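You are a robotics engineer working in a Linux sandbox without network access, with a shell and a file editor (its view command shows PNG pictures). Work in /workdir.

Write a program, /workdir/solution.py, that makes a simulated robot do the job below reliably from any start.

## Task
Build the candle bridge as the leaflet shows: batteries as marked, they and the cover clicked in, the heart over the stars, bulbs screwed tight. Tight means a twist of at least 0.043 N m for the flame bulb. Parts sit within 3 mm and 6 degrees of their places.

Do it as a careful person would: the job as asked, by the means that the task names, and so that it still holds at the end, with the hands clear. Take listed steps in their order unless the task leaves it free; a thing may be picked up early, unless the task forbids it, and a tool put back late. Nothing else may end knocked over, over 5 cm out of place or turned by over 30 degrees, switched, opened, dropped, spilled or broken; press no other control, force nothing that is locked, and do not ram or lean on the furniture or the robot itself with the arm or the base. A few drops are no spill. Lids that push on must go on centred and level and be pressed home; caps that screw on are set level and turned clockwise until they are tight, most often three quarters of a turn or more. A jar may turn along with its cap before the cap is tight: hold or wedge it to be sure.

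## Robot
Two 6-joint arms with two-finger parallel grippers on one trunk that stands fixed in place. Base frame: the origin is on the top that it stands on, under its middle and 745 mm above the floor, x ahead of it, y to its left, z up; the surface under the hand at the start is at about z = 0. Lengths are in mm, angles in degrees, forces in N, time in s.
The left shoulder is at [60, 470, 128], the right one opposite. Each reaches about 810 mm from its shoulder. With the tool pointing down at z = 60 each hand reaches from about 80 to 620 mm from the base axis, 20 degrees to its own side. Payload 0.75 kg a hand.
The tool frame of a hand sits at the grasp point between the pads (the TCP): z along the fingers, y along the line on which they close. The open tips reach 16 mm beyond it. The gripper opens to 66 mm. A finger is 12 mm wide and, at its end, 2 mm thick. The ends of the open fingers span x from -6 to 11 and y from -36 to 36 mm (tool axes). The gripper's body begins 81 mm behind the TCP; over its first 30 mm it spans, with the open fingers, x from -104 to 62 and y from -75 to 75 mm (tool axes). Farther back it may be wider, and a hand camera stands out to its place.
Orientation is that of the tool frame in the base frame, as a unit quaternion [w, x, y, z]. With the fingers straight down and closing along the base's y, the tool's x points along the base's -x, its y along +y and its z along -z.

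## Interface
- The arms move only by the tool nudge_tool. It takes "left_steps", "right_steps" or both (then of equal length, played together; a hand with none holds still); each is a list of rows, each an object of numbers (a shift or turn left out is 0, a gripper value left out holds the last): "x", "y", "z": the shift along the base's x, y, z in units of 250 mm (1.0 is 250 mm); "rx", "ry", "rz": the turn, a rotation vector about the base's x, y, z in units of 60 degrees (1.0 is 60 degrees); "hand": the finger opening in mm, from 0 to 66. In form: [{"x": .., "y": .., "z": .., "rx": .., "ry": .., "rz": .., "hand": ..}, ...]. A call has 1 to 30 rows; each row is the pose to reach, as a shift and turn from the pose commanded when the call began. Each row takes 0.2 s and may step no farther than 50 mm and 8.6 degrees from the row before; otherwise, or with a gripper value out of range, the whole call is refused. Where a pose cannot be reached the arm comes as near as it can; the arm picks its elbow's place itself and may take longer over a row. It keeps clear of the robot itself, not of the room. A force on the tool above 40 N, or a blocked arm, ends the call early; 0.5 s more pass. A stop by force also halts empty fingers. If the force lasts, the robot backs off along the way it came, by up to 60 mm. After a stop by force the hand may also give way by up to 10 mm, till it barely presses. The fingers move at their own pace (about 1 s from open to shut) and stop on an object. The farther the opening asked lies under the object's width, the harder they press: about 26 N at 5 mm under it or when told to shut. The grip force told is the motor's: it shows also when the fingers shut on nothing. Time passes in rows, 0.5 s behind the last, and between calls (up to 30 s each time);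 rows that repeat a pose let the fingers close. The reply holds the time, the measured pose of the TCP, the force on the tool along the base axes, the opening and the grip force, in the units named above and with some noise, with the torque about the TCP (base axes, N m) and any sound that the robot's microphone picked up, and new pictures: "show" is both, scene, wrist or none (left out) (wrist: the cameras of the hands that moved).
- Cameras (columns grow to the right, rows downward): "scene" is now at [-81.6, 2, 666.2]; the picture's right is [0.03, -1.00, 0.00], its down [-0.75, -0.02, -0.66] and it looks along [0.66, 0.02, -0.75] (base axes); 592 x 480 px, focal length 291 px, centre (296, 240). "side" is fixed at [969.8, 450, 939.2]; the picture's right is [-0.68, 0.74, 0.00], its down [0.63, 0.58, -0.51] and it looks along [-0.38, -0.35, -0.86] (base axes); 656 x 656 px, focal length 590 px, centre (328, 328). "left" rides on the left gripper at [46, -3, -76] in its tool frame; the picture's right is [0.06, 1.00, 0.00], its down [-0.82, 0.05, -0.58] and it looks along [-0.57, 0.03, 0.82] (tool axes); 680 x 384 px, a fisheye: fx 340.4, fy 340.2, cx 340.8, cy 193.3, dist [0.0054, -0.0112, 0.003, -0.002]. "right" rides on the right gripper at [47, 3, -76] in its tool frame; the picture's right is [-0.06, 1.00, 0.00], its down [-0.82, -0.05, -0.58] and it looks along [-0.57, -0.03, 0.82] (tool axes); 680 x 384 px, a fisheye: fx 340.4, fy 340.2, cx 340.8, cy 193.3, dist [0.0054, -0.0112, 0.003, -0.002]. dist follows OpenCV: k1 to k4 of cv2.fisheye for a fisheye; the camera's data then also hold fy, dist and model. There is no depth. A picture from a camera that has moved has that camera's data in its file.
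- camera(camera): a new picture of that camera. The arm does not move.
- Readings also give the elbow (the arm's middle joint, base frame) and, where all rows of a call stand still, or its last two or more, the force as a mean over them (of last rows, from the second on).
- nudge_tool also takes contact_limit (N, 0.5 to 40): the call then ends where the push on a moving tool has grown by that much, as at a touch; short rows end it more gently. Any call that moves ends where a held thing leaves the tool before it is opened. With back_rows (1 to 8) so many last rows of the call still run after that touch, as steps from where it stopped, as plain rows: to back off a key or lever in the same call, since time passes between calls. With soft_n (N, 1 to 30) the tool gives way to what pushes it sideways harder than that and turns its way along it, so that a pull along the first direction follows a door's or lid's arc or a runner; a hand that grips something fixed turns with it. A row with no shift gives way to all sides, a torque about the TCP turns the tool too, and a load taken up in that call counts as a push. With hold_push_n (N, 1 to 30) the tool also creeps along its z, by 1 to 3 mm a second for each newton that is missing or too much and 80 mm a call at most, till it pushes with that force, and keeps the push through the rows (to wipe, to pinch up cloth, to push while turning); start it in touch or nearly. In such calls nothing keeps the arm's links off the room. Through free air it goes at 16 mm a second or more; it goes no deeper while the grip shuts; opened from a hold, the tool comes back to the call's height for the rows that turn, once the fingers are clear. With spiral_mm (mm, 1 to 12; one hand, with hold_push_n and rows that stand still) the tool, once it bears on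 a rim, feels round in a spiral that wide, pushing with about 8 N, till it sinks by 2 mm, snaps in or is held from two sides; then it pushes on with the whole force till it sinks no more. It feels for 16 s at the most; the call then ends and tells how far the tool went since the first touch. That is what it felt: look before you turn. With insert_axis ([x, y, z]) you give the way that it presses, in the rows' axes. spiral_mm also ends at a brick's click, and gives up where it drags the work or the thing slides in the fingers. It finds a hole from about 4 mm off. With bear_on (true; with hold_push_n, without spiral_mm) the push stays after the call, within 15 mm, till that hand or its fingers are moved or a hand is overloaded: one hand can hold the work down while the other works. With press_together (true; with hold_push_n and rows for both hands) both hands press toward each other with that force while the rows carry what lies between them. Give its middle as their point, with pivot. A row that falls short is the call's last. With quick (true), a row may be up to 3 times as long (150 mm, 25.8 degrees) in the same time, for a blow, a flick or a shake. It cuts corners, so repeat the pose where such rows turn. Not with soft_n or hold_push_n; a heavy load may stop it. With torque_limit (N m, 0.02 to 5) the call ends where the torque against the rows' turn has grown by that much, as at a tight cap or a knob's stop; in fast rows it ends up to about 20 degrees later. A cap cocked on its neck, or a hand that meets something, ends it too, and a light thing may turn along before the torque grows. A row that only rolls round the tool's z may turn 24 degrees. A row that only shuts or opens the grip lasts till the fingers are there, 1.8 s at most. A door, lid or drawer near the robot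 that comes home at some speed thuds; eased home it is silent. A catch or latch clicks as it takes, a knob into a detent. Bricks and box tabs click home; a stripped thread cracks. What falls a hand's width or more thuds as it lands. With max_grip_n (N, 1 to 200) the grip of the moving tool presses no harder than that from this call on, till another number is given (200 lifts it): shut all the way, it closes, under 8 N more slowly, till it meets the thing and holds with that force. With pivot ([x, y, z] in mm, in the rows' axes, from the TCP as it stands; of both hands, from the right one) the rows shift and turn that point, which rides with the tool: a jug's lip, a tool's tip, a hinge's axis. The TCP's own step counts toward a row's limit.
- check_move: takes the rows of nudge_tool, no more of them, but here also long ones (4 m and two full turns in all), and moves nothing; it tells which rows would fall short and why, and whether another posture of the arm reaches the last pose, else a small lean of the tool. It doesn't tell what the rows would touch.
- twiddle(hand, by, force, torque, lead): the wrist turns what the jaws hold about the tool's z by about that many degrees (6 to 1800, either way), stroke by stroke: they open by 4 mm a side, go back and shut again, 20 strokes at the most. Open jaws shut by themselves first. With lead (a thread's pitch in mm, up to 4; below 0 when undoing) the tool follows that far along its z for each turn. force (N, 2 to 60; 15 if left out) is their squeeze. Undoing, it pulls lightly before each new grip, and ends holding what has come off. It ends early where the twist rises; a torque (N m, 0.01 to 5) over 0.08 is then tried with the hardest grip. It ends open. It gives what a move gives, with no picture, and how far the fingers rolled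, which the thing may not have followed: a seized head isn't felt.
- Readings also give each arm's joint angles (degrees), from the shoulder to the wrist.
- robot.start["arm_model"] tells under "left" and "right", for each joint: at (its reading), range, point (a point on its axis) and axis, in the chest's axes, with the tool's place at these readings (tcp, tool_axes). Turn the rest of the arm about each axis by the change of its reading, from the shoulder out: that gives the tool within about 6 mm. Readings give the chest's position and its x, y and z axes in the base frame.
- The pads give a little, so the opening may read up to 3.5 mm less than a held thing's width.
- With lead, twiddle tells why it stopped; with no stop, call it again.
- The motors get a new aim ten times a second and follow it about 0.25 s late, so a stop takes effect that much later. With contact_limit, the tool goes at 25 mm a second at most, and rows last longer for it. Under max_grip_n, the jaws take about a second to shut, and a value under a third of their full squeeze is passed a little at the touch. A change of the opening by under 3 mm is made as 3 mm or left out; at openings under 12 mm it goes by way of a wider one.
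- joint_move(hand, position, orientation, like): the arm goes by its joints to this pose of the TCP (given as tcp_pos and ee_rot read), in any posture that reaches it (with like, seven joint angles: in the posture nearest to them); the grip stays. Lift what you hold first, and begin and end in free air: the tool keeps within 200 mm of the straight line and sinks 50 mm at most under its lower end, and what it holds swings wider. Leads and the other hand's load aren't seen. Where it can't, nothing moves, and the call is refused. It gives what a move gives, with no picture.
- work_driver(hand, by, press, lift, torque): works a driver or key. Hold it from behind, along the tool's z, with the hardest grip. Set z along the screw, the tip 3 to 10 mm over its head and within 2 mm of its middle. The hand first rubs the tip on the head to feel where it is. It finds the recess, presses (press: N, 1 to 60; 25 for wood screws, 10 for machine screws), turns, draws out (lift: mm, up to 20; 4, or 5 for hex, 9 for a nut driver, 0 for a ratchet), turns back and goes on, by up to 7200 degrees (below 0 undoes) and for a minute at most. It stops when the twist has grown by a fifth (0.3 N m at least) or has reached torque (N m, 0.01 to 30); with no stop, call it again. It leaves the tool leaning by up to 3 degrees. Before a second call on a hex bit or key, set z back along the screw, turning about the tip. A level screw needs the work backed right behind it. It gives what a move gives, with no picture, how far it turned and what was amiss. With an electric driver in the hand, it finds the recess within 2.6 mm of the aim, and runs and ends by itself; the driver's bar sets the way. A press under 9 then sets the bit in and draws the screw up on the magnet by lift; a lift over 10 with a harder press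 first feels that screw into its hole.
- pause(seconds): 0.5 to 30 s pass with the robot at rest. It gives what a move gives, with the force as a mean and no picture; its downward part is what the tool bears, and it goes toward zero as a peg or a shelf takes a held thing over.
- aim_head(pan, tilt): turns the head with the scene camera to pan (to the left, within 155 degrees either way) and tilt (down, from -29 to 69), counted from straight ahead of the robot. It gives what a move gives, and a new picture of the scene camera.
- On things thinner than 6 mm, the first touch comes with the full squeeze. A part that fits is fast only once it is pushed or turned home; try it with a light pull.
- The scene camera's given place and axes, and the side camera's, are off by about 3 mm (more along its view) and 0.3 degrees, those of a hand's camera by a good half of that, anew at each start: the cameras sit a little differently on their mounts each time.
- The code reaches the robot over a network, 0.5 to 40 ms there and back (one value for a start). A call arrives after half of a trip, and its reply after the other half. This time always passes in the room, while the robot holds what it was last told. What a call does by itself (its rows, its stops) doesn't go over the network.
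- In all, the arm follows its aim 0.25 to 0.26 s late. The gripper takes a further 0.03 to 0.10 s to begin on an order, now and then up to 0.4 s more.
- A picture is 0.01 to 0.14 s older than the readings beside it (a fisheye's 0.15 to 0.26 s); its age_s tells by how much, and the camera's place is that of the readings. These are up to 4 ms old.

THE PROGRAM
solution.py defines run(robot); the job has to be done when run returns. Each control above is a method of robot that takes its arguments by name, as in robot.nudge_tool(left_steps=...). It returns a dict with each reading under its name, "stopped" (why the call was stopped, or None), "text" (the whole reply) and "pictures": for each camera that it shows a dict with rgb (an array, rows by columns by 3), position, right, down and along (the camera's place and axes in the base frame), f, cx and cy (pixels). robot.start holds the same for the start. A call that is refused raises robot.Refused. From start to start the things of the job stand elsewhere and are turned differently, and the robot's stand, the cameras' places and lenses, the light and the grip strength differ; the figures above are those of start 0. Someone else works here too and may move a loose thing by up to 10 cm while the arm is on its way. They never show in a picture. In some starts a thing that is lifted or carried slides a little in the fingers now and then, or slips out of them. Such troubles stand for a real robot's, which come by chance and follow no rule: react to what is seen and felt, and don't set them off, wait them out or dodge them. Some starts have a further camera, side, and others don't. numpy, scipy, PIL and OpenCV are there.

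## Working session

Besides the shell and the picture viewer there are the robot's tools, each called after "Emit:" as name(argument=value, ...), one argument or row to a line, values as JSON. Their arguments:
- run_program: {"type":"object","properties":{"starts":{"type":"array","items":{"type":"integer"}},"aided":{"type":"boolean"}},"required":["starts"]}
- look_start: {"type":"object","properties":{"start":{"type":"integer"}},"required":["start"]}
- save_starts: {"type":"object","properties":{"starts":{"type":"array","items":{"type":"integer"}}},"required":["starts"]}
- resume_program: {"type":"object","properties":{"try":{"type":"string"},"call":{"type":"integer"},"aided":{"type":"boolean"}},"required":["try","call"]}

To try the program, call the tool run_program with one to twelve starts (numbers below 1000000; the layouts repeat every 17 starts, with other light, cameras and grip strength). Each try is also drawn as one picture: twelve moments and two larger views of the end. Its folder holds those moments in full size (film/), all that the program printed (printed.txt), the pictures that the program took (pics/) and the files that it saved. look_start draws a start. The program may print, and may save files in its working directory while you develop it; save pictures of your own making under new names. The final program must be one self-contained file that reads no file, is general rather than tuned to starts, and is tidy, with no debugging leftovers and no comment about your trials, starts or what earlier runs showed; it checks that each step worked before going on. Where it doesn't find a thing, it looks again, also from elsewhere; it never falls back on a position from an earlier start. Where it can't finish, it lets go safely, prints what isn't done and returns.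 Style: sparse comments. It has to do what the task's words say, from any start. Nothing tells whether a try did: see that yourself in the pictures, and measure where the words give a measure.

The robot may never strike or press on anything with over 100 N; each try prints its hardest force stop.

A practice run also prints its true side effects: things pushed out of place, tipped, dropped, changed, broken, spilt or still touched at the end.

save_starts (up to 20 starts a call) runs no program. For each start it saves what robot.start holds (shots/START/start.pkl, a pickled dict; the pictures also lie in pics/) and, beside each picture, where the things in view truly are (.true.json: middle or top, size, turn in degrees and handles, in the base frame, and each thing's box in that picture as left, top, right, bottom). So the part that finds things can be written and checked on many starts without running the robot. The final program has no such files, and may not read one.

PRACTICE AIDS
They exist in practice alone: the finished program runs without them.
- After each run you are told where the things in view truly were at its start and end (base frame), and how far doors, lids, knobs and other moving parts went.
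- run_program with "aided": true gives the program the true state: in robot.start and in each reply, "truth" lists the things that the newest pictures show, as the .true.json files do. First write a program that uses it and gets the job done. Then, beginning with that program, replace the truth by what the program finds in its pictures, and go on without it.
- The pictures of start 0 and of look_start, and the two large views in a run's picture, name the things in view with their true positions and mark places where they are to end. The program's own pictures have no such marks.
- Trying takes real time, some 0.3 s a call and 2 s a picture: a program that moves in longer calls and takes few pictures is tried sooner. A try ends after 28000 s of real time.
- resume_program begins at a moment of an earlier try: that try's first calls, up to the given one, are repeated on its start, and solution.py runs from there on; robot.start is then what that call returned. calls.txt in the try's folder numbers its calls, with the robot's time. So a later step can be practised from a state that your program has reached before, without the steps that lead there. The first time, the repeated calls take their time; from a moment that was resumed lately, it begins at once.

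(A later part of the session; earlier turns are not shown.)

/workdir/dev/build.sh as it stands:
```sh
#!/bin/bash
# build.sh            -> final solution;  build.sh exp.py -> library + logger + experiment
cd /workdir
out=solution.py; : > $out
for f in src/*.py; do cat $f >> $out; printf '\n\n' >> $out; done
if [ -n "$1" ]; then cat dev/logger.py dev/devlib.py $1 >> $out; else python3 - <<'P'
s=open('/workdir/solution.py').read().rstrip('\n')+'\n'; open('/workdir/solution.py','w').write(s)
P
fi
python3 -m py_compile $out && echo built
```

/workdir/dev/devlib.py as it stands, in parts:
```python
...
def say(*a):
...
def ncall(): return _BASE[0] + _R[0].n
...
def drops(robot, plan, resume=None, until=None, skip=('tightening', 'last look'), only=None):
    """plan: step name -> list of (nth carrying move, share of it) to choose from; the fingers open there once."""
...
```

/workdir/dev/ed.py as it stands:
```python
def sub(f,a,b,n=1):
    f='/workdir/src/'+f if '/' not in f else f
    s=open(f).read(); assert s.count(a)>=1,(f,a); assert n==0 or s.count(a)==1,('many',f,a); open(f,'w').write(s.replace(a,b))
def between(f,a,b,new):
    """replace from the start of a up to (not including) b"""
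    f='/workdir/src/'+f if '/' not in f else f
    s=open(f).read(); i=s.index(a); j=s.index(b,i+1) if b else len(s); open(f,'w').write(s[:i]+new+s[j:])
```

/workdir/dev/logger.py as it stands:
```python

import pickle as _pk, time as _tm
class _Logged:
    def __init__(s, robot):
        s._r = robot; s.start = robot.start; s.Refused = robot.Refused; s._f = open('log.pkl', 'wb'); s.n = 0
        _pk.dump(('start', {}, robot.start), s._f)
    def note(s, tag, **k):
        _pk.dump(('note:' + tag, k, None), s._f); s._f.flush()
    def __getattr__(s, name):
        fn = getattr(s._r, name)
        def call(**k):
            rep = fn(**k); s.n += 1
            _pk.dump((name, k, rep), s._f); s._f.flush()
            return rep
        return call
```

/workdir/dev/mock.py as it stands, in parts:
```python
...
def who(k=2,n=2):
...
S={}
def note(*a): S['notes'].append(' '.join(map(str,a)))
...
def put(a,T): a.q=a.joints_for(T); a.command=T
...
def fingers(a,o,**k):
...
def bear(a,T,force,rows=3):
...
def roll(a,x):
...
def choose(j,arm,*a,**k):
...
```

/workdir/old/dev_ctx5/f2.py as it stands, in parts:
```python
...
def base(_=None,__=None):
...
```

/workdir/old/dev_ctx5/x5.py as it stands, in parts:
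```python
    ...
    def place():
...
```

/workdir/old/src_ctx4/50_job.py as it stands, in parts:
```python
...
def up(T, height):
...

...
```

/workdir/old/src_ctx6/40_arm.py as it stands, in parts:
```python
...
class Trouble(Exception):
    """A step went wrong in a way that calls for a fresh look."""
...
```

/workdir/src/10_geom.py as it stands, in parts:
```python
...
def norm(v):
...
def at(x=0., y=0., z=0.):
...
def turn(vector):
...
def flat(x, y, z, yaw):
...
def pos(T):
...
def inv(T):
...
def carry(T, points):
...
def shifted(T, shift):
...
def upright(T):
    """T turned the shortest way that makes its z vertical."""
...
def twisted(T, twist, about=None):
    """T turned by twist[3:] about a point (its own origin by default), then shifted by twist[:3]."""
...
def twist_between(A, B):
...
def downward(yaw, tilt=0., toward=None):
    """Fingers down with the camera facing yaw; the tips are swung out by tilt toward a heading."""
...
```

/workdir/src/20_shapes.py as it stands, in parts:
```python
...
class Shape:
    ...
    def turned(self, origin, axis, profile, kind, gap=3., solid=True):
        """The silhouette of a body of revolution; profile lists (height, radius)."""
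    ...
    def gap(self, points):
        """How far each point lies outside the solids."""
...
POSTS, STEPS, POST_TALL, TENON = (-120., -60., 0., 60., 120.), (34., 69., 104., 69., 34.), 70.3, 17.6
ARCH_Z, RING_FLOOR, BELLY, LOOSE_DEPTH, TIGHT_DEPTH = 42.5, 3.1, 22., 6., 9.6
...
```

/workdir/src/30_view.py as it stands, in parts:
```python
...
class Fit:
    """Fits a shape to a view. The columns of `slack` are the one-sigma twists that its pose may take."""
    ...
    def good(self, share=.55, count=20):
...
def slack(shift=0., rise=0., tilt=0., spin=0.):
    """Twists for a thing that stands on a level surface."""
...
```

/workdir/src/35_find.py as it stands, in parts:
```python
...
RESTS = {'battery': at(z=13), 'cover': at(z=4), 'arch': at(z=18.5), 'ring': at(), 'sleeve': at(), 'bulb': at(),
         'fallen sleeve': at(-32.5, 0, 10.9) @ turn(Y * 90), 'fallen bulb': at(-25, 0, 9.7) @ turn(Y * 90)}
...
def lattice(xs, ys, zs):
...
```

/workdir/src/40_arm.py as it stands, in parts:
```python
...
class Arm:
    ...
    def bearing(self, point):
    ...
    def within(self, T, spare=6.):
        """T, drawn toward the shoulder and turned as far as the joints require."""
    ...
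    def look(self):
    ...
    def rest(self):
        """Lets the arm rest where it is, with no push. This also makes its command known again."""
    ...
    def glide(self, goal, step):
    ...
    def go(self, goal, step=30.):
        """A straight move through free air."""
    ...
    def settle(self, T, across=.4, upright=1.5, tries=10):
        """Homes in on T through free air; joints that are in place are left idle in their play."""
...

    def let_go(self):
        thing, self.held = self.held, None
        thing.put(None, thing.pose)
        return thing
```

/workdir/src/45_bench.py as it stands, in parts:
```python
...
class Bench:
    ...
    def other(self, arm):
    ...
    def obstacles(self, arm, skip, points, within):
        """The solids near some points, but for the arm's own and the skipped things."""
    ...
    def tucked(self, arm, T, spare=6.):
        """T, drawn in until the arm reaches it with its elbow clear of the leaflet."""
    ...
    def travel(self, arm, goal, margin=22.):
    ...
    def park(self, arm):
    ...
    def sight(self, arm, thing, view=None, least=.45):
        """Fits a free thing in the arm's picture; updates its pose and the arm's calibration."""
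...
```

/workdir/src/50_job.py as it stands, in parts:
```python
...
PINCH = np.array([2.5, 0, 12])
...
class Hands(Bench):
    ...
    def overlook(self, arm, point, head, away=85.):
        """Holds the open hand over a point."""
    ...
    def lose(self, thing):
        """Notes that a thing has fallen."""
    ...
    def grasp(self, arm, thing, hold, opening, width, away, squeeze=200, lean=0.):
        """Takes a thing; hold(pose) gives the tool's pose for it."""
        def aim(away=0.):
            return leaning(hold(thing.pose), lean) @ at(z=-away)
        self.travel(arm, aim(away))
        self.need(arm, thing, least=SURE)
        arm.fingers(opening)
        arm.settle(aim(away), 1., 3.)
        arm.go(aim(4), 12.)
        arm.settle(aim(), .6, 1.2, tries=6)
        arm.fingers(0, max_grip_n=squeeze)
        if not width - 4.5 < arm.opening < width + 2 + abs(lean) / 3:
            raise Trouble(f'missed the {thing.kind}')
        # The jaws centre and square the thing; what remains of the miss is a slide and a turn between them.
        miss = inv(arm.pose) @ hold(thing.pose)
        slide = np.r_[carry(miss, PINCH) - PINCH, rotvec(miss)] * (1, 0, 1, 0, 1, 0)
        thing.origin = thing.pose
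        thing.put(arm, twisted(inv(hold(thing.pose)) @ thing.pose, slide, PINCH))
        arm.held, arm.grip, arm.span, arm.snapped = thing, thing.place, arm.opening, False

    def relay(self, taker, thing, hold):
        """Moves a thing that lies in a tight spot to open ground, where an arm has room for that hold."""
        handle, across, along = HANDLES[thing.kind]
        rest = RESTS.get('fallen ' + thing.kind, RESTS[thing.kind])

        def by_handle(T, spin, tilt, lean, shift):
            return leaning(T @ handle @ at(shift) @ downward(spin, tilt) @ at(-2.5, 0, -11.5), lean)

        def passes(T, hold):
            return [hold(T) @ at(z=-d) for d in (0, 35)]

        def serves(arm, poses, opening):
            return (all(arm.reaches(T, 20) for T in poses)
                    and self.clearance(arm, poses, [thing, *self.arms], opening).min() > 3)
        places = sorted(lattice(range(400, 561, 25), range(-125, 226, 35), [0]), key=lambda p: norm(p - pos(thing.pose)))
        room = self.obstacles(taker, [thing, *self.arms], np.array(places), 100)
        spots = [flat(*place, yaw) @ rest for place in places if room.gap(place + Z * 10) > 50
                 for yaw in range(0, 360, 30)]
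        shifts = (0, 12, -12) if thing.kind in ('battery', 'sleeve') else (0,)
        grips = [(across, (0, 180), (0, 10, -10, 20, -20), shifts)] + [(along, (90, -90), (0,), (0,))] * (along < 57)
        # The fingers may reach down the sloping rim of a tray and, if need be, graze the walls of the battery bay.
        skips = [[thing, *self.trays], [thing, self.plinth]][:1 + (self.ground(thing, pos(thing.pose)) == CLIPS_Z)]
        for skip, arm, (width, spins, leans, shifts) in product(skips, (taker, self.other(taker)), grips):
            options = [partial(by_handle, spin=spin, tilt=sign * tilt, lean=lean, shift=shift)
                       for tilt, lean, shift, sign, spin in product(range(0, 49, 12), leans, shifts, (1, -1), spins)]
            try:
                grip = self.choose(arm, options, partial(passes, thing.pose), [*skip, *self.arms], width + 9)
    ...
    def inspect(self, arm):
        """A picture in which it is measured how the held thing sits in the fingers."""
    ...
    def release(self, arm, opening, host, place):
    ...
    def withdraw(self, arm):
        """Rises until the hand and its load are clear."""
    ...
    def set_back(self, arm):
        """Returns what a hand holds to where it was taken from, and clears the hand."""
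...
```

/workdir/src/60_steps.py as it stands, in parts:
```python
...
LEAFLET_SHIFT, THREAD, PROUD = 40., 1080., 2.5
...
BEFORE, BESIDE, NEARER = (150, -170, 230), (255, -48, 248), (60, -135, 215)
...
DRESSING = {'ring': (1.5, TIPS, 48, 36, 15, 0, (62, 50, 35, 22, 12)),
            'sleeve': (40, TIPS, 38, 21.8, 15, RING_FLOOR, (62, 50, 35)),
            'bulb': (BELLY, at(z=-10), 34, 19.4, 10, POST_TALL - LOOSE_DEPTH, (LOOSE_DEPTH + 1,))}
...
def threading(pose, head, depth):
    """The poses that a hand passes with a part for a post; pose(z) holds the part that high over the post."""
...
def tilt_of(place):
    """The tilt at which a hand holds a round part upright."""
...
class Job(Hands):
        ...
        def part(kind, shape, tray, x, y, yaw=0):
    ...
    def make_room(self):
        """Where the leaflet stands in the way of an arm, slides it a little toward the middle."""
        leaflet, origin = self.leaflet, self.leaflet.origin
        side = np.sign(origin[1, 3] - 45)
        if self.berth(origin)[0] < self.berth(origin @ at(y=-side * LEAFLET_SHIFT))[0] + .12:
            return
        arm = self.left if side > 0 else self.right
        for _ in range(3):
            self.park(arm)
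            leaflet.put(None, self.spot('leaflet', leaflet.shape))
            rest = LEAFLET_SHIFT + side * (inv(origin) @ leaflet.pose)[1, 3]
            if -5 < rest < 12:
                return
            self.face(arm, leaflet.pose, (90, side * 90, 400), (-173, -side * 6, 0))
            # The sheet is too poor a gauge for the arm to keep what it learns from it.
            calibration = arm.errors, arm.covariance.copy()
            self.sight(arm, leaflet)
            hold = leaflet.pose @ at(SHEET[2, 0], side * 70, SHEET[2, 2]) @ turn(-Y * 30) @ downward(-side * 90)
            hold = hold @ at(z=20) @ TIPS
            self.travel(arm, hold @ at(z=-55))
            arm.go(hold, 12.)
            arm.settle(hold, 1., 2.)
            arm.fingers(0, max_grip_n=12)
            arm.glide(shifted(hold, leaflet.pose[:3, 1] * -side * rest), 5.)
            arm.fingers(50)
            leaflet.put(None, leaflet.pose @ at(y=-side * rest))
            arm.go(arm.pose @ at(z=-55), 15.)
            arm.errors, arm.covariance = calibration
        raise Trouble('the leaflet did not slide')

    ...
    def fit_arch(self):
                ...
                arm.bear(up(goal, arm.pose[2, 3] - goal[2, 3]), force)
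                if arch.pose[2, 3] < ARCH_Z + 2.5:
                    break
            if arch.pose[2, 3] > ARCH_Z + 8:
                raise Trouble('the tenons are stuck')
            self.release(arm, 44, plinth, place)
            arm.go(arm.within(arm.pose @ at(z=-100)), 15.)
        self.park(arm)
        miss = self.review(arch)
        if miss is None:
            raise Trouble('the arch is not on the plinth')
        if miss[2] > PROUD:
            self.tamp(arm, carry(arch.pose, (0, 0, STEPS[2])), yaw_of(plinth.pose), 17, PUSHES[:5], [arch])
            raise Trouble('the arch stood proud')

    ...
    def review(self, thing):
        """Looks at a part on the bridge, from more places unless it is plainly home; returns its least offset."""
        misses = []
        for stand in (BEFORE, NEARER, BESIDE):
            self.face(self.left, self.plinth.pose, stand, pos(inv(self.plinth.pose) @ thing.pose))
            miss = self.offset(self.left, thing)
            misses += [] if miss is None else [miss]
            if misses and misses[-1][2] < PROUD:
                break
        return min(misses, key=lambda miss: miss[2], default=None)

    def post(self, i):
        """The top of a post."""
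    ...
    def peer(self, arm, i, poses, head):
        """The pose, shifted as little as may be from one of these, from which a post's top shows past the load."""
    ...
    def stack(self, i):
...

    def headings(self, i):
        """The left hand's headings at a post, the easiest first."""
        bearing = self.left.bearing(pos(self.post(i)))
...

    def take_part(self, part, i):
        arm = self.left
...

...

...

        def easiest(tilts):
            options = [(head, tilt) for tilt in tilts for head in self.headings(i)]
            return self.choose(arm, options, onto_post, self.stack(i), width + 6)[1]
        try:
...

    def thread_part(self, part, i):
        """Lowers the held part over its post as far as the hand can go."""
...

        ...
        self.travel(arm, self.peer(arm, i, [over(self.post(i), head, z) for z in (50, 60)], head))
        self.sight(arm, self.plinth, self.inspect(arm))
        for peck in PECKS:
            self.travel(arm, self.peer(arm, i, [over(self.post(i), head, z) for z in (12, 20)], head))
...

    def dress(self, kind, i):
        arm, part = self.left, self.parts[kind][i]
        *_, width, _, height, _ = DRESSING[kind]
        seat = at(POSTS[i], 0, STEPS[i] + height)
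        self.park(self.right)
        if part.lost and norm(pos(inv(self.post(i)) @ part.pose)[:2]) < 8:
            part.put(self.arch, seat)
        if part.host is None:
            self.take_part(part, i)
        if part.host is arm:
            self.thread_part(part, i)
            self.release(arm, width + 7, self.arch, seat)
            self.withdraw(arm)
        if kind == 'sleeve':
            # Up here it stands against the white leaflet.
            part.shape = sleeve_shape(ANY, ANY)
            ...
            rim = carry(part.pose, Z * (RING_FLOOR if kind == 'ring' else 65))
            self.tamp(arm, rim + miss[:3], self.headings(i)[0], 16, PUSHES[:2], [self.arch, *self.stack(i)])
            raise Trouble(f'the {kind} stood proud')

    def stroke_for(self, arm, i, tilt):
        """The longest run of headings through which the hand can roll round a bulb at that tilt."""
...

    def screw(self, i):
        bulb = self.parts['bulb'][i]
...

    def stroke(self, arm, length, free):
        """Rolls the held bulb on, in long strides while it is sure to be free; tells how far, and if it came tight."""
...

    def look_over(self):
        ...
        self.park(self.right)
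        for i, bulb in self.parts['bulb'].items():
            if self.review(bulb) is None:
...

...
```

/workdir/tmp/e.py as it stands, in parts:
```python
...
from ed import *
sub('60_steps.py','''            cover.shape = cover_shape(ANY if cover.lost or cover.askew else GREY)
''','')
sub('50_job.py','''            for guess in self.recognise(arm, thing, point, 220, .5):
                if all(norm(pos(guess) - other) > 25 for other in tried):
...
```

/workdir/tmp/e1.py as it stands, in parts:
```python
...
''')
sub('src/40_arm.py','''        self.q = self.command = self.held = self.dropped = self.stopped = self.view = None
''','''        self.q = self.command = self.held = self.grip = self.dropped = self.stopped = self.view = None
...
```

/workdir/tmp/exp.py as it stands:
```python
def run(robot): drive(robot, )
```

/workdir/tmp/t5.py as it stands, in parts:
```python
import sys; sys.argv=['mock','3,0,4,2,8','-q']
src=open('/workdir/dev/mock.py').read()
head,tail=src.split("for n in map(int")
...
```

```bash
cd /workdir && python3 - <<'E'
import sys; sys.path.insert(0,'dev')
from ed import sub, between
sub('50_job.py','''    def relay(self, taker, thing, hold):
''','''    def clearings(self, thing, least):
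        """Points of the bench with that much open ground round them, the nearest to a thing first."""
        places = lattice(range(400, 561, 25), range(-125, 226, 35), [0])
        room = self.obstacles(self.left, [thing, *self.arms], places, 100)
        return sorted(places[room.gap(places + Z * 10) > least], key=lambda place: norm(place - pos(thing.pose)))

    def relay(self, taker, thing, hold):
''')
between('50_job.py',"        places = sorted(lattice(range(400, 561","        shifts = (0, 12","""        spots = [flat(*place, yaw) @ rest for place in self.clearings(thing, 50) for yaw in range(0, 360, 30)]
""")
sub('50_job.py',"""        thing.origin = thing.pose
        thing.put(arm, twisted(inv(hold(thing.pose)) @ thing.pose, slide, PINCH))
        arm.held, arm.grip, arm.span, arm.snapped = thing, thing.place, arm.opening, False
""","""        thing.origin = thing.pose
        arm.hold(thing, twisted(inv(hold(thing.pose)) @ thing.pose, slide, PINCH))
""")
sub('40_arm.py','''    def let_go(self):
''','''    def hold(self, thing, place):
        thing.put(self, place)
        self.held, self.grip, self.span, self.snapped = thing, place, self.opening, False

    def let_go(self):
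''')
sub('60_steps.py',"""            self.release(arm, width + 7, self.arch, seat)
            self.withdraw(arm)
""","""            self.release(arm, width + 7, self.arch, seat)
            self.turned[i] = 0.
            self.withdraw(arm)
""")
between('60_steps.py',"    def screw(self, i):","    def stroke(self, arm, length, free):",'''    def find_bulb(self, arm, i, give):
        """Fits a bulb near where it stands in its socket after the turns that it has had."""
        bulb, view = self.parts['bulb'][i], arm.look()
        bulb.place[2, 3] = STEPS[i] + POST_TALL - np.interp(self.turned[i], (0, THREAD), (LOOSE_DEPTH, TIGHT_DEPTH))
        self.sight(arm, self.plinth, view)
        return Fit(view, bulb.shape, bulb.pose, give, camera=False)

    def check_thread(self, arm, i, opening):
        """A gripped bulb that has left its socket would fall: it is set down in the open, to be taken afresh."""
        bulb, fit = self.parts['bulb'][i], self.find_bulb(arm, i, slack(4, 4, 12, 0))
        miss = twist_between(bulb.pose, fit.pose)
        if not (norm(miss[:3]) > 5 or norm(miss[3:]) > 12 if fit.good(.6, 25) else abs(arm.opening - opening) > .6):
            return
        arm.hold(bulb, inv(arm.pose) @ (fit.pose if fit.good(.6, 25) else bulb.pose))
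        self.withdraw(arm)
        spots = [at(*spot) @ downward(arm.bearing(spot)) @ at(z=-BELLY - 12)
                 for least in (90, 50) for spot in self.clearings(bulb, least)]
        bulb.origin = self.choose(arm, spots, lambda T: [T, up(T, 30)]) @ bulb.place
        self.set_back(arm)
        self.lose(bulb)
        raise Trouble('the bulb came out of its socket')

    def screw(self, i):
        bulb = self.parts['bulb'][i]
        if bulb.host is not self.arch:
            self.dress('bulb', i)
        for tilt, arm in ((tilt, arm) for tilt in range(0, 20, 2) for arm in self.arms):
            heads = self.stroke_for(arm, i, tilt)
            if len(heads) > 4:
                break
        else:
            raise Trouble('no arm reaches the bulb')
        self.park(self.other(arm))
        toward = arm.bearing(pos(self.post(i)))

        def hold(T, head=heads[0]):
            return at(*carry(T, Z * BELLY)) @ downward(head, tilt, toward) @ at(z=-10)

        def seen():
            for _ in range(2):
                fit = self.find_bulb(arm, i, slack(1.5, 1.5, 1.5, 0))
                if fit.good(.45, 15):
                    return fit.pose
            self.lose(bulb)
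            raise Trouble('the bulb is not in its socket')
        middle = heads[len(heads) // 2]
        self.overlook(arm, carry(bulb.pose, Z * 50), toward, 25)
        T = seen()
        arm.fingers(30)
        self.travel(arm, self.tucked(arm, up(hold(T, middle), 42)))
        arm.go(hold(T, middle), 10.)
        arm.roll(middle - heads[0])
        squeeze, proof = 10, 0
        while self.turned[i] < 2 * THREAD + 300:
            arm.settle(hold(seen()), .35, 1.)
            arm.fingers(0, max_grip_n=squeeze)
            opening, loose = arm.opening, self.turned[i] < 200
            if not 15 < opening < 21:
                raise Trouble('missed the bulb')
            arm.bear(arm.pose, 4 if loose else 2)
            rolled, tight = self.stroke(arm, heads[0] - heads[-1], THREAD - 180 - self.turned[i])
            self.turned[i] += rolled
            arm.rest()
            if loose:
                self.check_thread(arm, i, opening)
            arm.fingers(28)
            # A stop counts once it has held through fresh grips; an early one has to hold through more.
            proof = proof + 1 + (self.turned[i] > THREAD - 60) if tight else 0
            if proof >= 4:
                arm.roll(heads[0] - middle - rolled)
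                self.withdraw(arm)
                return
            arm.roll(-rolled)
            squeeze += 2 * (self.turned[i] > THREAD + 270 and not tight)
        raise Trouble('the bulb does not come tight')

''')
E
grep -n "slipped" runs/03[014]_start*/notes.txt | cut -c1-120; cat dev/mock.py | head -120
```

```text
runs/031_start39/notes.txt:95:87 TROUBLE send<follow<glide<go the battery slipped out
runs/031_start39/notes.txt:221:230 TROUBLE send<follow<travel<bring the arch slipped out
runs/031_start47/notes.txt:63:56 TROUBLE send<follow<travel<fit_cell the battery slipped out
runs/034_start53/notes.txt:163:156 TROUBLE send<follow<travel<fit_cover the cover slipped out
runs/034_start57/notes.txt:127:107 TROUBLE send<follow<travel<fit_cell the battery slipped out
runs/034_start62/notes.txt:102:97 TROUBLE send<follow<glide<go the battery slipped out
"""Kinematic dry run: perfect arms, fits that return their prior.  mock.py layouts [-v] [-p dx]"""
import sys; sys.path.insert(0,'/workdir/dev')
import tools; from tools import *
G=vars(tools); np.set_printoptions(precision=0)
L=pickle.load(open('/workdir/tmp/layouts.pkl','rb')); START=pickle.load(open('/workdir/shots/0/start.pkl','rb'))
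V='-v' in sys.argv; DX=float(sys.argv[sys.argv.index('-p')+1]) if '-p' in sys.argv else 0
SEED=int(sys.argv[sys.argv.index('-s')+1]) if '-s' in sys.argv else 0
def who(k=2,n=2):
    f=sys._getframe(k); o=[]
    while f and len(o)<n:
        if f.f_code.co_name not in('<lambda>','fit','<listcomp>','<genexpr>'): o.append(f.f_code.co_name)
        f=f.f_back
    return '<'.join(o)
class Robot:
    start=START
    class Refused(Exception): pass
    def camera(s,camera): return {'pictures':START['pictures']}
    def aim_head(s,**k): return {'pictures':START['pictures']}
S={}
def note(*a): S['notes'].append(' '.join(map(str,a)))
def finit(s,view,shape,pose,slack,camera=True,search=True):
    s.view,s.shape,s.prior,s.slack=view,shape,pose,slack; s.doubt=view.doubt if camera else np.zeros((6,0)); s.k=s.doubt.shape[1]
    s.basis=np.c_[-lever(pos(pose)-pos(view.pose))@s.doubt,slack]; s.z=np.zeros(s.basis.shape[1]); s.information=np.eye(len(s.z))
    s.seen=len(s._edges(s.z)[0]); s.matched=int(.8*s.seen); s.share=.8; s.camera,s.pose=view.pose,pose
    w=who(2,2)
    if V or s.seen<25: note('seen',w,s.seen)
Fit.__init__=finit
G['contrast']=lambda v,m,T,a,b:(note('hidden',who()) if min(v.clear(carry(inv(v.pose)@T,p)).mean() for p in(a,b))<.9 else None,1.)[1]
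def put(a,T): a.q=a.joints_for(T); a.command=T
def follow(a,poses):
    job=S['job']; S['rows']+=len(poses)+5
    if not all(a.reaches(T,-5) for T in poses): note('UNREACH',who(2,3),max(a.stretch(T) for T in poses).__round__(),a.joints_for(poses[-1]))
    w=who(2,3)
    if w.startswith('travel'):
        c=job.clearance(a,poses)
        if a.held and a.held.kind in('cover','arch','battery'): note(a.held.kind+' z',max(T[2,3] for T in poses).round(),'c',c.min().round())
        if V or c.min()<3 or 'face' in w and c[-1]<25: note('clear',w,'%.0f end %.0f'%(c.min(),c[-1]),*(['stretch %.0f'%a.stretch(poses[-1]),a.joints_for(poses[-1])] if V else []))
    put(a,poses[-1]); return True
def fingers(a,o,**k):
    if o==0:
        f=sys._getframe(1).f_locals; o=f.get('width',19.4)-1
    a.opening=o
def bear(a,T,force,rows=3):
    if force>=8: a.snapped=True
    return True
def roll(a,x):
    a.q=a.q+np.r_[0,0,0,0,0,x]; S['rows']+=5+abs(x)/8
    if abs(a.q[5])>174: note('ROLL LIMIT',a.q[5].round())
    if a.opening<21: S['turn']+=x
Arm.follow=follow; Arm.settle=lambda a,T,*x,**k:put(a,T); Arm.fingers=fingers; Arm.bear=bear; Arm.roll=roll; Arm.rest=lambda a:None
Arm.find_fingertips=lambda a:None; Arm.twist=property(lambda a:.14 if S['turn']>1080 else .035)
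def spot(j,kind,shape,view=None):
    old=[t for t in j.things if t.kind==kind]
    return old[0].pose if old else shifted(S['L'][{'plinth':'P','left tray':'L','right tray':'R','leaflet':'F'}[kind]],(DX*(kind=='plinth'),0,0))
Hands.spot=spot
_choose=Bench.choose
def choose(j,arm,*a,**k):
    r=_choose(j,arm,*a,**k); w=who(2,1)
    if w not in('overlook','peer'): note(w[:6],list(r.keywords.values()) if isinstance(r,partial) else (pos(r) if np.ndim(r)==2 else r))
    return r
Bench.choose=choose
_stroke=Job.stroke
def stroke(j,arm,length,free):
    if free>=THREAD-181: note(arm.side,'stroke',round(length),'tilt',round(180-lean_of(arm.pose)))
    return _stroke(j,arm,length,free)
Job.stroke=stroke
for n in map(int,sys.argv[1].split(',')):
    rng=np.random.default_rng(n+100*SEED); S.update(L=L[n],rows=0,notes=[],turn=0); job=S['job']=Job(Robot()); print('=== layout',n); t0=time.time(); line_=''
    for a in job.arms: a.errors[:6]=rng.normal(size=6)*[1,.6,.8,2,1.5,1.5]; a.covariance*=.01
    for name,step in job.steps():
        S['notes']=[]; S['turn']=0
        if '-f' in sys.argv and name.split()[0] in('battery','sleeve','bulb'):
            kind,i=name.split(); t=job.cells[int(i)-1] if kind=='battery' else job.parts[kind][int(i)-1]
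            while True:
                p=pos(t.pose)+(pos(job.plinth.pose)-pos(t.pose))*rng.uniform(0,1)+rng.normal(size=3)*30
                T=flat(*p[:2],job.ground(t,p),rng.uniform(0,360))@RESTS[kind if kind=='battery' else 'fallen '+kind]
                pts=carry(T,np.vstack(t.shape.corners))
                if job.obstacles(job.left,[t],pts,50).gap(pts).min()>0 and p[0]>340: break
            t.put(None,T); t.askew=True; note('FELL',p[:2])
        if '-q' in sys.argv and name.startswith(('tight','last')): continue
        ok=job.attempt(name,step,3)
        if not ok and '-f' in sys.argv:
            note('FAILED'); ok=True; t.put(job.arch,at(POSTS[int(i)-1],0,STEPS[int(i)-1]+(3 if kind=='sleeve' else 64))) if kind!='battery' else t.put(job.plinth,at(z=21)); job.left.held=None
        if V: print(name,':','\n    '.join(S['notes']))
        elif S['notes']: line_+=' | '+name.replace('tightening bulb','screw').replace('battery','cell')+': '+'; '.join(S['notes']).replace('dress ','')
        if not ok: line_+=' FAILED '+name; break
    job.finish(); print(line_,'| %.0f s, cpu %.0f'%(S['rows']*.2,time.time()-t0))
```

```bash
cd /workdir && python3 - <<'E'
import sys; sys.path.insert(0,'dev')
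from ed import sub, between
sub('60_steps.py',"""        self.park(self.right)
        if part.lost and norm(pos(inv(self.post(i)) @ part.pose)[:2]) < 8:
            part.put(self.arch, seat)
""","""        if part.lost and norm(pos(inv(self.post(i)) @ part.pose)[:2]) < 8:
            part.put(self.arch, seat)
        self.park(self.right)
""")
sub('/workdir/dev/mock.py',"s.share=.8;","s.share=s.weakest=.8;")
sub('/workdir/dev/mock.py',"    if a.opening<21: S['turn']+=x\n","""    if a.opening<21:
        S['turn']+=x
        if '-o' in sys.argv and not S.get('out'): S['out']=1; S['shift']=1
""")
sub('/workdir/dev/mock.py',"    w=who(2,2)\n    if V or s.seen","""    w=who(2,2)
    if 'check_thread' in w and S.pop('shift',0): s.pose=up(pose,7); S['turn']=0; note('OUT')
    if V or s.seen""")
sub('/workdir/dev/mock.py',"S['notes']=[]; S['turn']=0\n","S['notes']=[]; S['turn']=0; S['out']=0\n")
sub('/workdir/dev/mock.py',"Hands.spot=spot\n","""Hands.spot=spot
def search(j,arm,t):
    t.put(None,flat(*pos(t.pose)[:2],0,rng.uniform(0,360))@RESTS.get('fallen '+t.kind,RESTS.get(t.kind))); t.askew=True; note('found',pos(t.pose))
Hands.search=search
""")
E
(python3 dev/mock.py 0 -o > tmp/m0.txt 2>&1 & python3 dev/mock.py 9 -o > tmp/m9.txt 2>&1; wait); cat tmp/m0.txt tmp/m9.txt | sed 's/.*| bulb 5/| bulb 5/' | cut -c1-2500
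```

```text
=== layout 0
tightening bulb 5: the bulb came out of its socket
tightening bulb 5: the left arm finds no posture for it
tightening bulb 1: the bulb came out of its socket
tightening bulb 1: the bulb lies where no hand gets at it
tightening bulb 1: the bulb lies where no hand gets at it
| bulb 5: easies (-70, 0); take_p 0; thread -70; seen find_post<thread_part 24; thread 7.0 | screw 5: left stroke 320 tilt 0; OUT; check_ [475. 155.  34.]; found [459. 175.  10.]; easies (-70, 46); easies (-70, 46); relay [0, 0, 0, 0]; easies (-70, 46); take_p 0; thread -70; seen find_post<thread_part 24; thread 7.0; left stroke 320 tilt 0 | bulb 1: easies (-78, 26); take_p 0; thread -78; seen find_post<thread_part 24; thread 7.0 | screw 1: right stroke 320 tilt 0; OUT; check_ [425. -55.  34.]; found [401. -60.  10.]; easies (-22, 46); easies (-22, 46); relay [0, 0, 20, 0]; relay [0, 0, 0, 0]; relay [90, 0, 0, 0]; easies (-22, 46); easies (-22, 46); relay [0, 0, 20, 0]; relay [0, 0, 0, 0]; relay [90, 0, 0, 0] FAILED tightening bulb 1 | 1061 s, cpu 101
=== layout 9
tightening bulb 5: the bulb came out of its socket
tightening bulb 5: the left arm finds no posture for it
tightening bulb 1: the bulb came out of its socket
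tightening bulb 1: the left arm finds no posture for it
tightening bulb 4: the bulb came out of its socket
tightening bulb 4: the left arm finds no posture for it
tightening bulb 2: the bulb came out of its socket
tightening bulb 2: the left arm finds no posture for it
tightening bulb 3: the bulb came out of its socket
| bulb 5: easies (-70, 0); take_p 0; thread -70; seen find_post<thread_part 24; thread 7.0 | screw 5: left stroke 320 tilt 0; OUT; check_ [450. 155.  34.]; found [425. 154.  10.]; easies (-70, 46); easies (-70, 46); relay [0, 0, 0, 0]; easies (-70, 46); take_p 0; thread -70; seen find_post<thread_part 24; thread 7.0; left stroke 320 tilt 0 | bulb 1: easies (-78, 22); take_p 0; thread -78; seen find_post<thread_part 24; thread 7.0 | screw 1: right stroke 320 tilt 0; OUT; check_ [400. -55.  34.]; found [388. -33.  10.]; easies (-22, 46); easies (-22, 46); relay [0, 36, 20, 0]; relay [0, 0, 0, 0]; easies (-22, 46); take_p 0; thread -22; seen find_post<thread_part 24; thread 7.0; right stroke 320 tilt 0 | bulb 4: easies (-70, 0); take_p 0; thread -70; seen find_post<thread_part 24; thread 7.0 | screw 4: left stroke 320 tilt 0; OUT; check_ [450. 120.  34.]; found [425. 123.  10.]; easies (-70, 46); easies (-70, 46); relay [0, 0, 0, 0]; easies (-70, 46); take_p 0; thread -70; seen find_post<thread_part 24; thread 7.0; left stroke 320 tilt 0 | bulb 2: easies (-78, 10); take_p 0; thread -78; seen find_post<thread_part 24; thread 7.0 | screw 2: left stroke 320 tilt 4; OUT; check_ [450.  85.  34.]; found [445. 108.  10.]; easies (-22, 46); easies (-22, 46); relay [0, 0, 0, 0]; easies (-22, 46); take_p 0; thread -22; seen find_post<thread_part 24; thread 7.0; left stroke 320 tilt 4 | bulb 3: easies (-78, 2); take_p 0; thread -78; seen find_post<thread_part 24; thread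 7.0 | screw 3: left stroke 320 tilt 0; OUT; check_ [450.  85.  34.]; found [460.  62.  10.]; easies (-78, 46); take_p 0; thread -78; seen find_post<thread_part 24; thread 7.0; left stroke 320 tilt 0 | 2196 s, cpu 134
```

```bash
cd /workdir && python3 - <<'E'
import sys; sys.path.insert(0,'dev')
from ed import sub, between
between('60_steps.py',"    def check_thread(self, arm, i, opening):","    def screw(self, i):",'''    def check_thread(self, arm, i, opening):
        """A gripped bulb that has left its socket would fall; it stays in the hand, to be set in again."""
        bulb, fit = self.parts['bulb'][i], self.find_bulb(arm, i, slack(4, 4, 12, 0))
        seen, miss = fit.good(.6, 25), twist_between(bulb.pose, fit.pose)
        if (norm(miss[:3]) > 4.5 or norm(miss[3:]) > 12) if seen else abs(arm.opening - opening) > .6:
            arm.hold(bulb, inv(arm.pose) @ (fit.pose if seen else bulb.pose))
            raise Trouble('the bulb came out of its socket')

''')
between('60_steps.py',"    def headings(self, i):","    def take_part(self, part, i):",'''    def headings(self, arm, i):
        """A hand's headings at a post, the easiest first."""
        side, bearing = np.sign(arm.base[1, 3]), arm.bearing(pos(self.post(i)))
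        return sorted(side * np.arange(-110, -5, 8), key=lambda head: abs(head - (bearing - side * 90) / 2))

''')
sub('60_steps.py',"for head in self.headings(i)]","for head in self.headings(arm, i)]")
sub('60_steps.py',"self.headings(i)[0], 16","self.headings(arm, i)[0], 16")
between('60_steps.py',"    def thread_part(self, part, i):","        self.sight(arm, self.plinth, self.inspect(arm))\n        for peck",'''    def thread_part(self, arm, part, i):
        """Lowers the held part over its post as far as the hand can go."""
        *_, width, _, _, depths = DRESSING[part.kind]

        def over(top, head, height):
            T = upright(downward(head, tilt_of(part.place)) @ part.place)
            return at(*(pos(top) + Z * height - pos(T))) @ T @ inv(part.place)

        def choice(heads):
            return self.choose(arm, heads, lambda h: threading(partial(over, self.post(i), h), h, depths[-1]),
                               self.stack(i), width + 6)
        self.inspect(arm)
        try:
            head = choice(self.headings(arm, i))
        except OutOfReach:
            head = choice(arm.bearing(pos(self.post(i))) + np.array(sorted(range(-160, 161, 20), key=abs)))
        self.travel(arm, self.peer(arm, i, [self.tucked(arm, over(self.post(i), head, z)) for z in (50, 60)], head))
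''')
sub('60_steps.py',"""        arm, part = self.left, self.parts[kind][i]
        *_, width, _, height, _ = DRESSING[kind]
""","""        part = self.parts[kind][i]
        arm = self.right if part.host is self.right else self.left
        *_, width, _, height, _ = DRESSING[kind]
""")
sub('60_steps.py',"""        self.park(self.right)
        if part.host is None:
            self.take_part(part, i)
        if part.host is arm:
            self.thread_part(part, i)
            self.release(arm, width + 7, self.arch, seat)
            self.turned[i] = 0.
            self.withdraw(arm)
""","""        self.park(self.other(arm))
        if part.host is None:
            self.take_part(part, i)
        if part.host is arm:
            self.thread_part(arm, part, i)
            self.release(arm, width + 7, self.arch, seat)
            self.turned[i] = 0.
            self.withdraw(arm)
""")
sub('60_steps.py','''        misses = []
        for stand in (BEFORE, NEARER, BESIDE):''','''        misses = []
        self.park(self.right)
        for stand in (BEFORE, NEARER, BESIDE):''')
sub('60_steps.py','''        self.park(arm)
        miss = self.review(arch)''','''        miss = self.review(arch)''')
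sub('60_steps.py','''        self.park(self.right)
        for i, bulb in''','''        for i, bulb in''')
E
(python3 dev/mock.py 0,8,11 -o > tmp/m0.txt 2>&1 & python3 dev/mock.py 9,5,16 -o > tmp/m9.txt 2>&1; wait); cat tmp/m0.txt tmp/m9.txt | grep -v "came out"| sed 's/.*| bulb 5/| bulb 5/; s/seen find_post<thread_part 24; thread 7.0//g; s/| bulb [0-9][^|]*//g' | cut -c1-2500
```

```text
=== layout 0
| screw 5: left stroke 320 tilt 0; OUT; choice -70.0; ; left stroke 320 tilt 0 | screw 1: right stroke 320 tilt 0; OUT; choice 70.0; ; right stroke 320 tilt 0 | screw 4: left stroke 320 tilt 0; OUT; choice -70.0; ; left stroke 320 tilt 0 | screw 2: right stroke 320 tilt 2; OUT; choice -59.7491833053; ; right stroke 320 tilt 2 | screw 3: left stroke 320 tilt 0; OUT; choice -197.9591709312154; ; left stroke 320 tilt 0 | 1812 s, cpu 80
=== layout 8
| screw 5: left stroke 320 tilt 0; OUT; choice -70.0; ; left stroke 320 tilt 0 | screw 1: right stroke 320 tilt 0; OUT; choice 78.0; ; right stroke 320 tilt 0 | screw 4: left stroke 320 tilt 0; OUT; choice -70.0; ; left stroke 320 tilt 0 | screw 2: left stroke 320 tilt 2; OUT; choice -202.29522722404997; ; left stroke 320 tilt 2 | screw 3: left stroke 320 tilt 0; OUT; choice -110.0; ; left stroke 320 tilt 0 | 1796 s, cpu 81
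=== layout 11
| screw 5: left stroke 320 tilt 0; OUT; choice -70.0; ; left stroke 320 tilt 0 | screw 1: right stroke 320 tilt 0; OUT; choice 70.0; ; right stroke 320 tilt 0 | screw 4: left stroke 320 tilt 0; OUT; choice -70.0; ; left stroke 320 tilt 0 | screw 2: right stroke 320 tilt 4; OUT; choice -78.56898903446736; ; right stroke 320 tilt 4 | screw 3: left stroke 320 tilt 0; OUT; choice -6.0; ; left stroke 320 tilt 0 | 1894 s, cpu 116
=== layout 9
| screw 5: left stroke 320 tilt 0; OUT; choice -70.0; ; left stroke 320 tilt 0 | screw 1: right stroke 320 tilt 0; OUT; choice 78.0; ; right stroke 320 tilt 0 | screw 4: left stroke 320 tilt 0; OUT; choice -70.0; ; left stroke 320 tilt 0 | screw 2: left stroke 320 tilt 4; OUT; choice -201.73146709687214; ; left stroke 320 tilt 4 | screw 3: left stroke 320 tilt 0; OUT; choice -86.0; ; left stroke 320 tilt 0 | 1841 s, cpu 101
=== layout 5
| screw 5: left stroke 320 tilt 0; OUT; choice -70.0; ; left stroke 320 tilt 0 | screw 1: right stroke 320 tilt 0; OUT; choice 70.0; ; right stroke 320 tilt 0 | screw 4: left stroke 320 tilt 0; OUT; choice -70.0; ; left stroke 320 tilt 0 | screw 2: right stroke 320 tilt 2; OUT; choice -58.83944772202423; ; right stroke 320 tilt 2 | screw 3: left stroke 320 tilt 0; OUT; choice -178.9019314567634; ; left stroke 320 tilt 0 | 1781 s, cpu 85
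=== layout 16
| screw 5: left stroke 320 tilt 0; OUT; choice -70.0; ; left stroke 320 tilt 0 | screw 1: right stroke 320 tilt 0; OUT; choice 70.0; ; right stroke 320 tilt 0 | screw 4: left stroke 320 tilt 0; OUT; choice -70.0; ; left stroke 320 tilt 0 | screw 2: right stroke 320 tilt 0; OUT; choice -38.499683271228406; ; right stroke 320 tilt 0 | screw 3: left stroke 320 tilt 0; OUT; choice -199.84290558061764; ; left stroke 320 tilt 0 | 1801 s, cpu 91
```

```bash
cd /workdir && cat >> dev/devlib.py <<'E'


class _Enough(Exception): pass
def pullouts(robot):
    """The first stroke of each bulb is spoilt on purpose; screwing ends after the next sound stroke."""
    rng = np.random.default_rng(int(robot.start['pictures']['left']['rgb'].sum()) % 100000)
    stroke, screw, done = Job.stroke, Job.screw, {}
    def spoilt(self, arm, length, free):
        n = done[_STEP[0]] = done.get(_STEP[0], 0) + 1
        if n == 1:
            a = rng.uniform(0, 360); side = turn(Z * a)[:3, 0]; T = arm.pose; way = rng.integers(3)
            say(ncall(), 'DEVPULL', way, round(a))
            if way == 0:
                arm.glide(arm.within(shifted(T, side * 5), 1), 2.); arm.roll(-8.); arm.roll(8.)
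            else:
                arm.glide(arm.within(up(T, 9), 1), 3.); arm.glide(arm.within(shifted(T, side * (4 if way == 1 else 7) + Z * 9), 1), 2.)
                arm.glide(shifted(arm.pose, -Z * 4), 2.); arm.bear(arm.pose, 3)
        elif free < THREAD - 185: raise _Enough(arm)
        return stroke(self, arm, length, free)
    def short(self, i):
        try: screw(self, i)
        except _Enough as e:
            arm = e.args[0]; arm.rest(); arm.fingers(28); self.withdraw(arm)
    Job.stroke, Job.screw = spoilt, short
E
cat > tmp/expA.py <<'E'
def run(robot):
    pullouts(robot)
    B = [(2, .5), (2, .7), (2, .85), (2, 1.), (3, .5), (2, .3)]
    drops(robot, {'battery 1': B + [None] * 2, 'battery 2': B + [None] * 2, 'battery 3': B, 'cover': [(2, .5), (3, .4), (3, .7), (3, .9), None]},
          skip=('ring', 'sleeve 5', 'sleeve 4', 'bulb 5', 'bulb 4', 'tightening bulb 5', 'tightening bulb 4', 'sleeve 1', 'bulb 1', 'tightening bulb 1', 'last look'))
E
dev/build.sh tmp/expA.py; grep -h "DEVDROP" runs/033_start*/notes.txt | grep "battery\|cover" | cut -c1-100 | head -60; grep -h "RESULT" runs/033_start*/notes.txt | cut -c1-200
```

```text
built
82 DEVDROP battery 1 (3, 0.9) [331.4  -5.3  58.4]
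120 DEVDROP battery 2 (3, 0.9) [330.6  57.1  58.2]
164 DEVDROP battery 3 (2, 0.8) [330.7  97.7  96.2]
73 DEVDROP battery 1 (3, 0.9) [307.   -5.4  57.5]
114 DEVDROP battery 2 (2, 0.8) [309.6  47.8 103. ]
201 DEVDROP battery 3 (1, 0.8) [ 586.6 -178.5   49.7]
261 DEVDROP cover (3, 0.2) [436.5 -93.7  89.4]
130 DEVDROP battery 1 (2, 0.6) [322.9  -4.4 100.8]
276 DEVDROP battery 2 (2, 0.2) [460.4 -84.8  70.5]
333 DEVDROP battery 3 (2, 0.6) [358.   72.   82.6]
65 DEVDROP battery 1 (2, 0.4) [367.  -28.2  90.6]
119 DEVDROP battery 2 (2, 0.4) [409.7  -7.6  83.5]
180 DEVDROP battery 3 (2, 0.2) [545.6 -74.7  59.4]
286 DEVDROP cover (2, 0.5) [ 458.1 -165.4  102.4]
55 DEVDROP battery 1 (2, 0.6) [321.2  -4.4 102.1]
137 DEVDROP battery 2 (2, 0.2) [469.3 -72.7  66.7]
197 DEVDROP battery 3 (2, 0.4) [447.9  18.2  76.3]
266 DEVDROP cover (2, 0.5) [ 464.6 -153.1  103.3]
76 DEVDROP battery 1 (2, 0.4) [370.6 -48.3  89.6]
130 DEVDROP battery 2 (2, 0.4) [414.2 -25.   83.2]
194 DEVDROP battery 3 (2, 0.8) [323.9  90.8  92.7]
47 DEVDROP battery 1 (2, 0.4) [357.8 -40.2  92.6]
95 DEVDROP battery 2 (2, 0.6) [340.8  34.3  99.2]
191 DEVDROP battery 3 (2, 0.6) [365.3  72.7  83.2]
274 DEVDROP cover (3, 0.8) [ 479.7 -185.3   52.5]
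55 DEVDROP battery 1 (3, 0.9) [324.7  -7.1  58.4]
91 DEVDROP battery 2 (2, 0.2) [469.6 -95.1  71.6]
152 DEVDROP battery 3 (2, 0.2) [531.8 -88.5  57.8]
249 DEVDROP cover (4, 0.9) [329.   52.7  57.2]
50 DEVDROP battery 1 (2, 0.6) [320.4 -19.8 100.8]
187 DEVDROP battery 2 (2, 0.4) [404.9 -20.6  85.8]
251 DEVDROP battery 3 (2, 0.4) [448.7   4.9  75.3]
107 DEVDROP battery 1 (1, 0.8) [ 461.4 -164.5   51.9]
159 DEVDROP battery 2 (2, 0.6) [344.6  46.3  93.7]
59 DEVDROP battery 1 (1, 0.8) [ 459.7 -171.5   53.6]
102 DEVDROP battery 2 (1, 0.8) [ 532.2 -173.1   53.6]
157 DEVDROP battery 3 (3, 0.9) [301.  125.2  58.4]
273 DEVDROP cover (2, 0.5) [ 464.3 -155.1  104.7]
81 DEVDROP battery 1 (2, 0.6) [318.2  10.6 100.5]
165 DEVDROP battery 2 (2, 0.6) [327.6  48.3  96.1]
217 DEVDROP battery 3 (2, 0.6) [346.5  91.9  88.9]
326 DEVDROP cover (3, 0.2) [ 433.2 -164.8  183.1]
RESULT ['plinth(2, 0.5) ok', 'battery 1(3, 0.9) ok', 'battery 2(3, 0.9) ok', 'battery 3(2, 0.8) LOST', 'ring 5(2, 0.55) LOST', 'ring 1(1, 0.8) ok', 'ring 3(2, 0.75) LOST', 'sleeve 3(2, 0.95) LOST', 'b
RESULT ['plinth(2, 0.5) ok', 'battery 1(3, 0.9) ok', 'battery 2(2, 0.8) ok', 'battery 3(1, 0.8) ok', 'cover(3, 0.2) LOST', 'ring 1(2, 0.55) LOST', 'ring 3(2, 0.35) ok', 'sleeve 3(2, 0.35) ok', 'bulb 1
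RESULT ['plinth(2, 0.5) ok', 'battery 1(2, 0.6) LOST', 'battery 2(2, 0.2) ok', 'battery 3(2, 0.6) LOST', 'ring 1(2, 0.75) LOST', 'sleeve 5(1, 0.8) ok', 'sleeve 1(2, 0.55) ok', 'bulb 5(2, 0.55) LOST', 
RESULT ['battery 1(2, 0.4) ok', 'battery 2(2, 0.4) ok', 'battery 3(2, 0.2) ok', 'cover(2, 0.5) ok', 'ring 5(2, 0.95) ok', 'ring 1(2, 0.35) ok', 'ring 3(4, 0.9) ok', 'sleeve 5(4, 0.9) LOST', 'sleeve 1(
RESULT ['battery 1(2, 0.6) ok', 'battery 2(2, 0.2) ok', 'battery 3(2, 0.4) ok', 'cover(2, 0.5) ok', 'ring 1(2, 0.75) LOST', 'ring 3(2, 0.75) LOST', 'sleeve 1(2, 0.15) ok', 'bulb 5(2, 0.95) LOST', 'bul
RESULT ['plinth(2, 0.5) ok', 'battery 1(2, 0.4) ok', 'battery 2(2, 0.4) ok', 'battery 3(2, 0.8) LOST', 'ring 5(4, 0.9) ok', 'ring 1(4, 0.9) LOST', 'ring 3(2, 0.15) ok', 'sleeve 5(2, 0.15) ok', 'sleeve
RESULT ['battery 1(2, 0.4) ok', 'battery 2(2, 0.6) ok', 'battery 3(2, 0.6) ok', 'cover(3, 0.8) ok', 'ring 1(2, 0.75) LOST', 'ring 3(2, 0.35) ok', 'sleeve 5(1, 0.8) ok', 'sleeve 1(4, 0.9) ok', 'sleeve 
RESULT ['battery 1(3, 0.9) ok', 'battery 2(2, 0.2) ok', 'battery 3(2, 0.2) ok', 'cover(4, 0.9) LOST', 'ring 5(2, 0.95) ok', 'ring 1(2, 0.35) ok', 'ring 3(2, 0.75) LOST', 'sleeve 1(2, 0.15) ok', 'sleev
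RESULT ['battery 1(2, 0.6) LOST', 'battery 2(2, 0.4) ok', 'battery 3(2, 0.4) ok', 'ring 5(2, 0.15) ok', 'sleeve 5(2, 0.35) ok', 'sleeve 1(2, 0.95) LOST', 'sleeve 3(1, 0.8) ok', 'bulb 5(2, 0.15) LOST',
RESULT ['plinth(2, 0.5) ok', 'battery 1(1, 0.8) ok']
RESULT ['battery 1(1, 0.8) ok', 'battery 2(1, 0.8) ok', 'battery 3(3, 0.9) ok', 'cover(2, 0.5) ok', 'ring 5(2, 0.75) ok', 'ring 1(2, 0.95) LOST', 'ring 3(4, 0.9) LOST', 'sleeve 5(4, 0.9) ok', 'sleeve 
RESULT ['battery 1(2, 0.6) ok', 'battery 2(2, 0.6) ok', 'battery 3(2, 0.6) ok', 'cover(3, 0.2) ok', 'ring 3(2, 0.95) LOST', 'sleeve 1(1, 0.8) ok', 'bulb 5(2, 0.95) ok', 'bulb 1(2, 0.95) ok', 'bulb 3(2
```

```bash
cd /workdir && sed -i 's/B = \[.*/B = [(2, .3), (2, .36), (2, .43), (2, .5), (2, .55), (2, .7)]/; s/\[(2, .5), (3, .4), (3, .7), (3, .9), None\]/[(2, .5), (3, .3), (3, .5), (3, .8), None]/' tmp/expA.py && dev/build.sh tmp/expA.py && cp -r src old/src_038
```

```text
built
```

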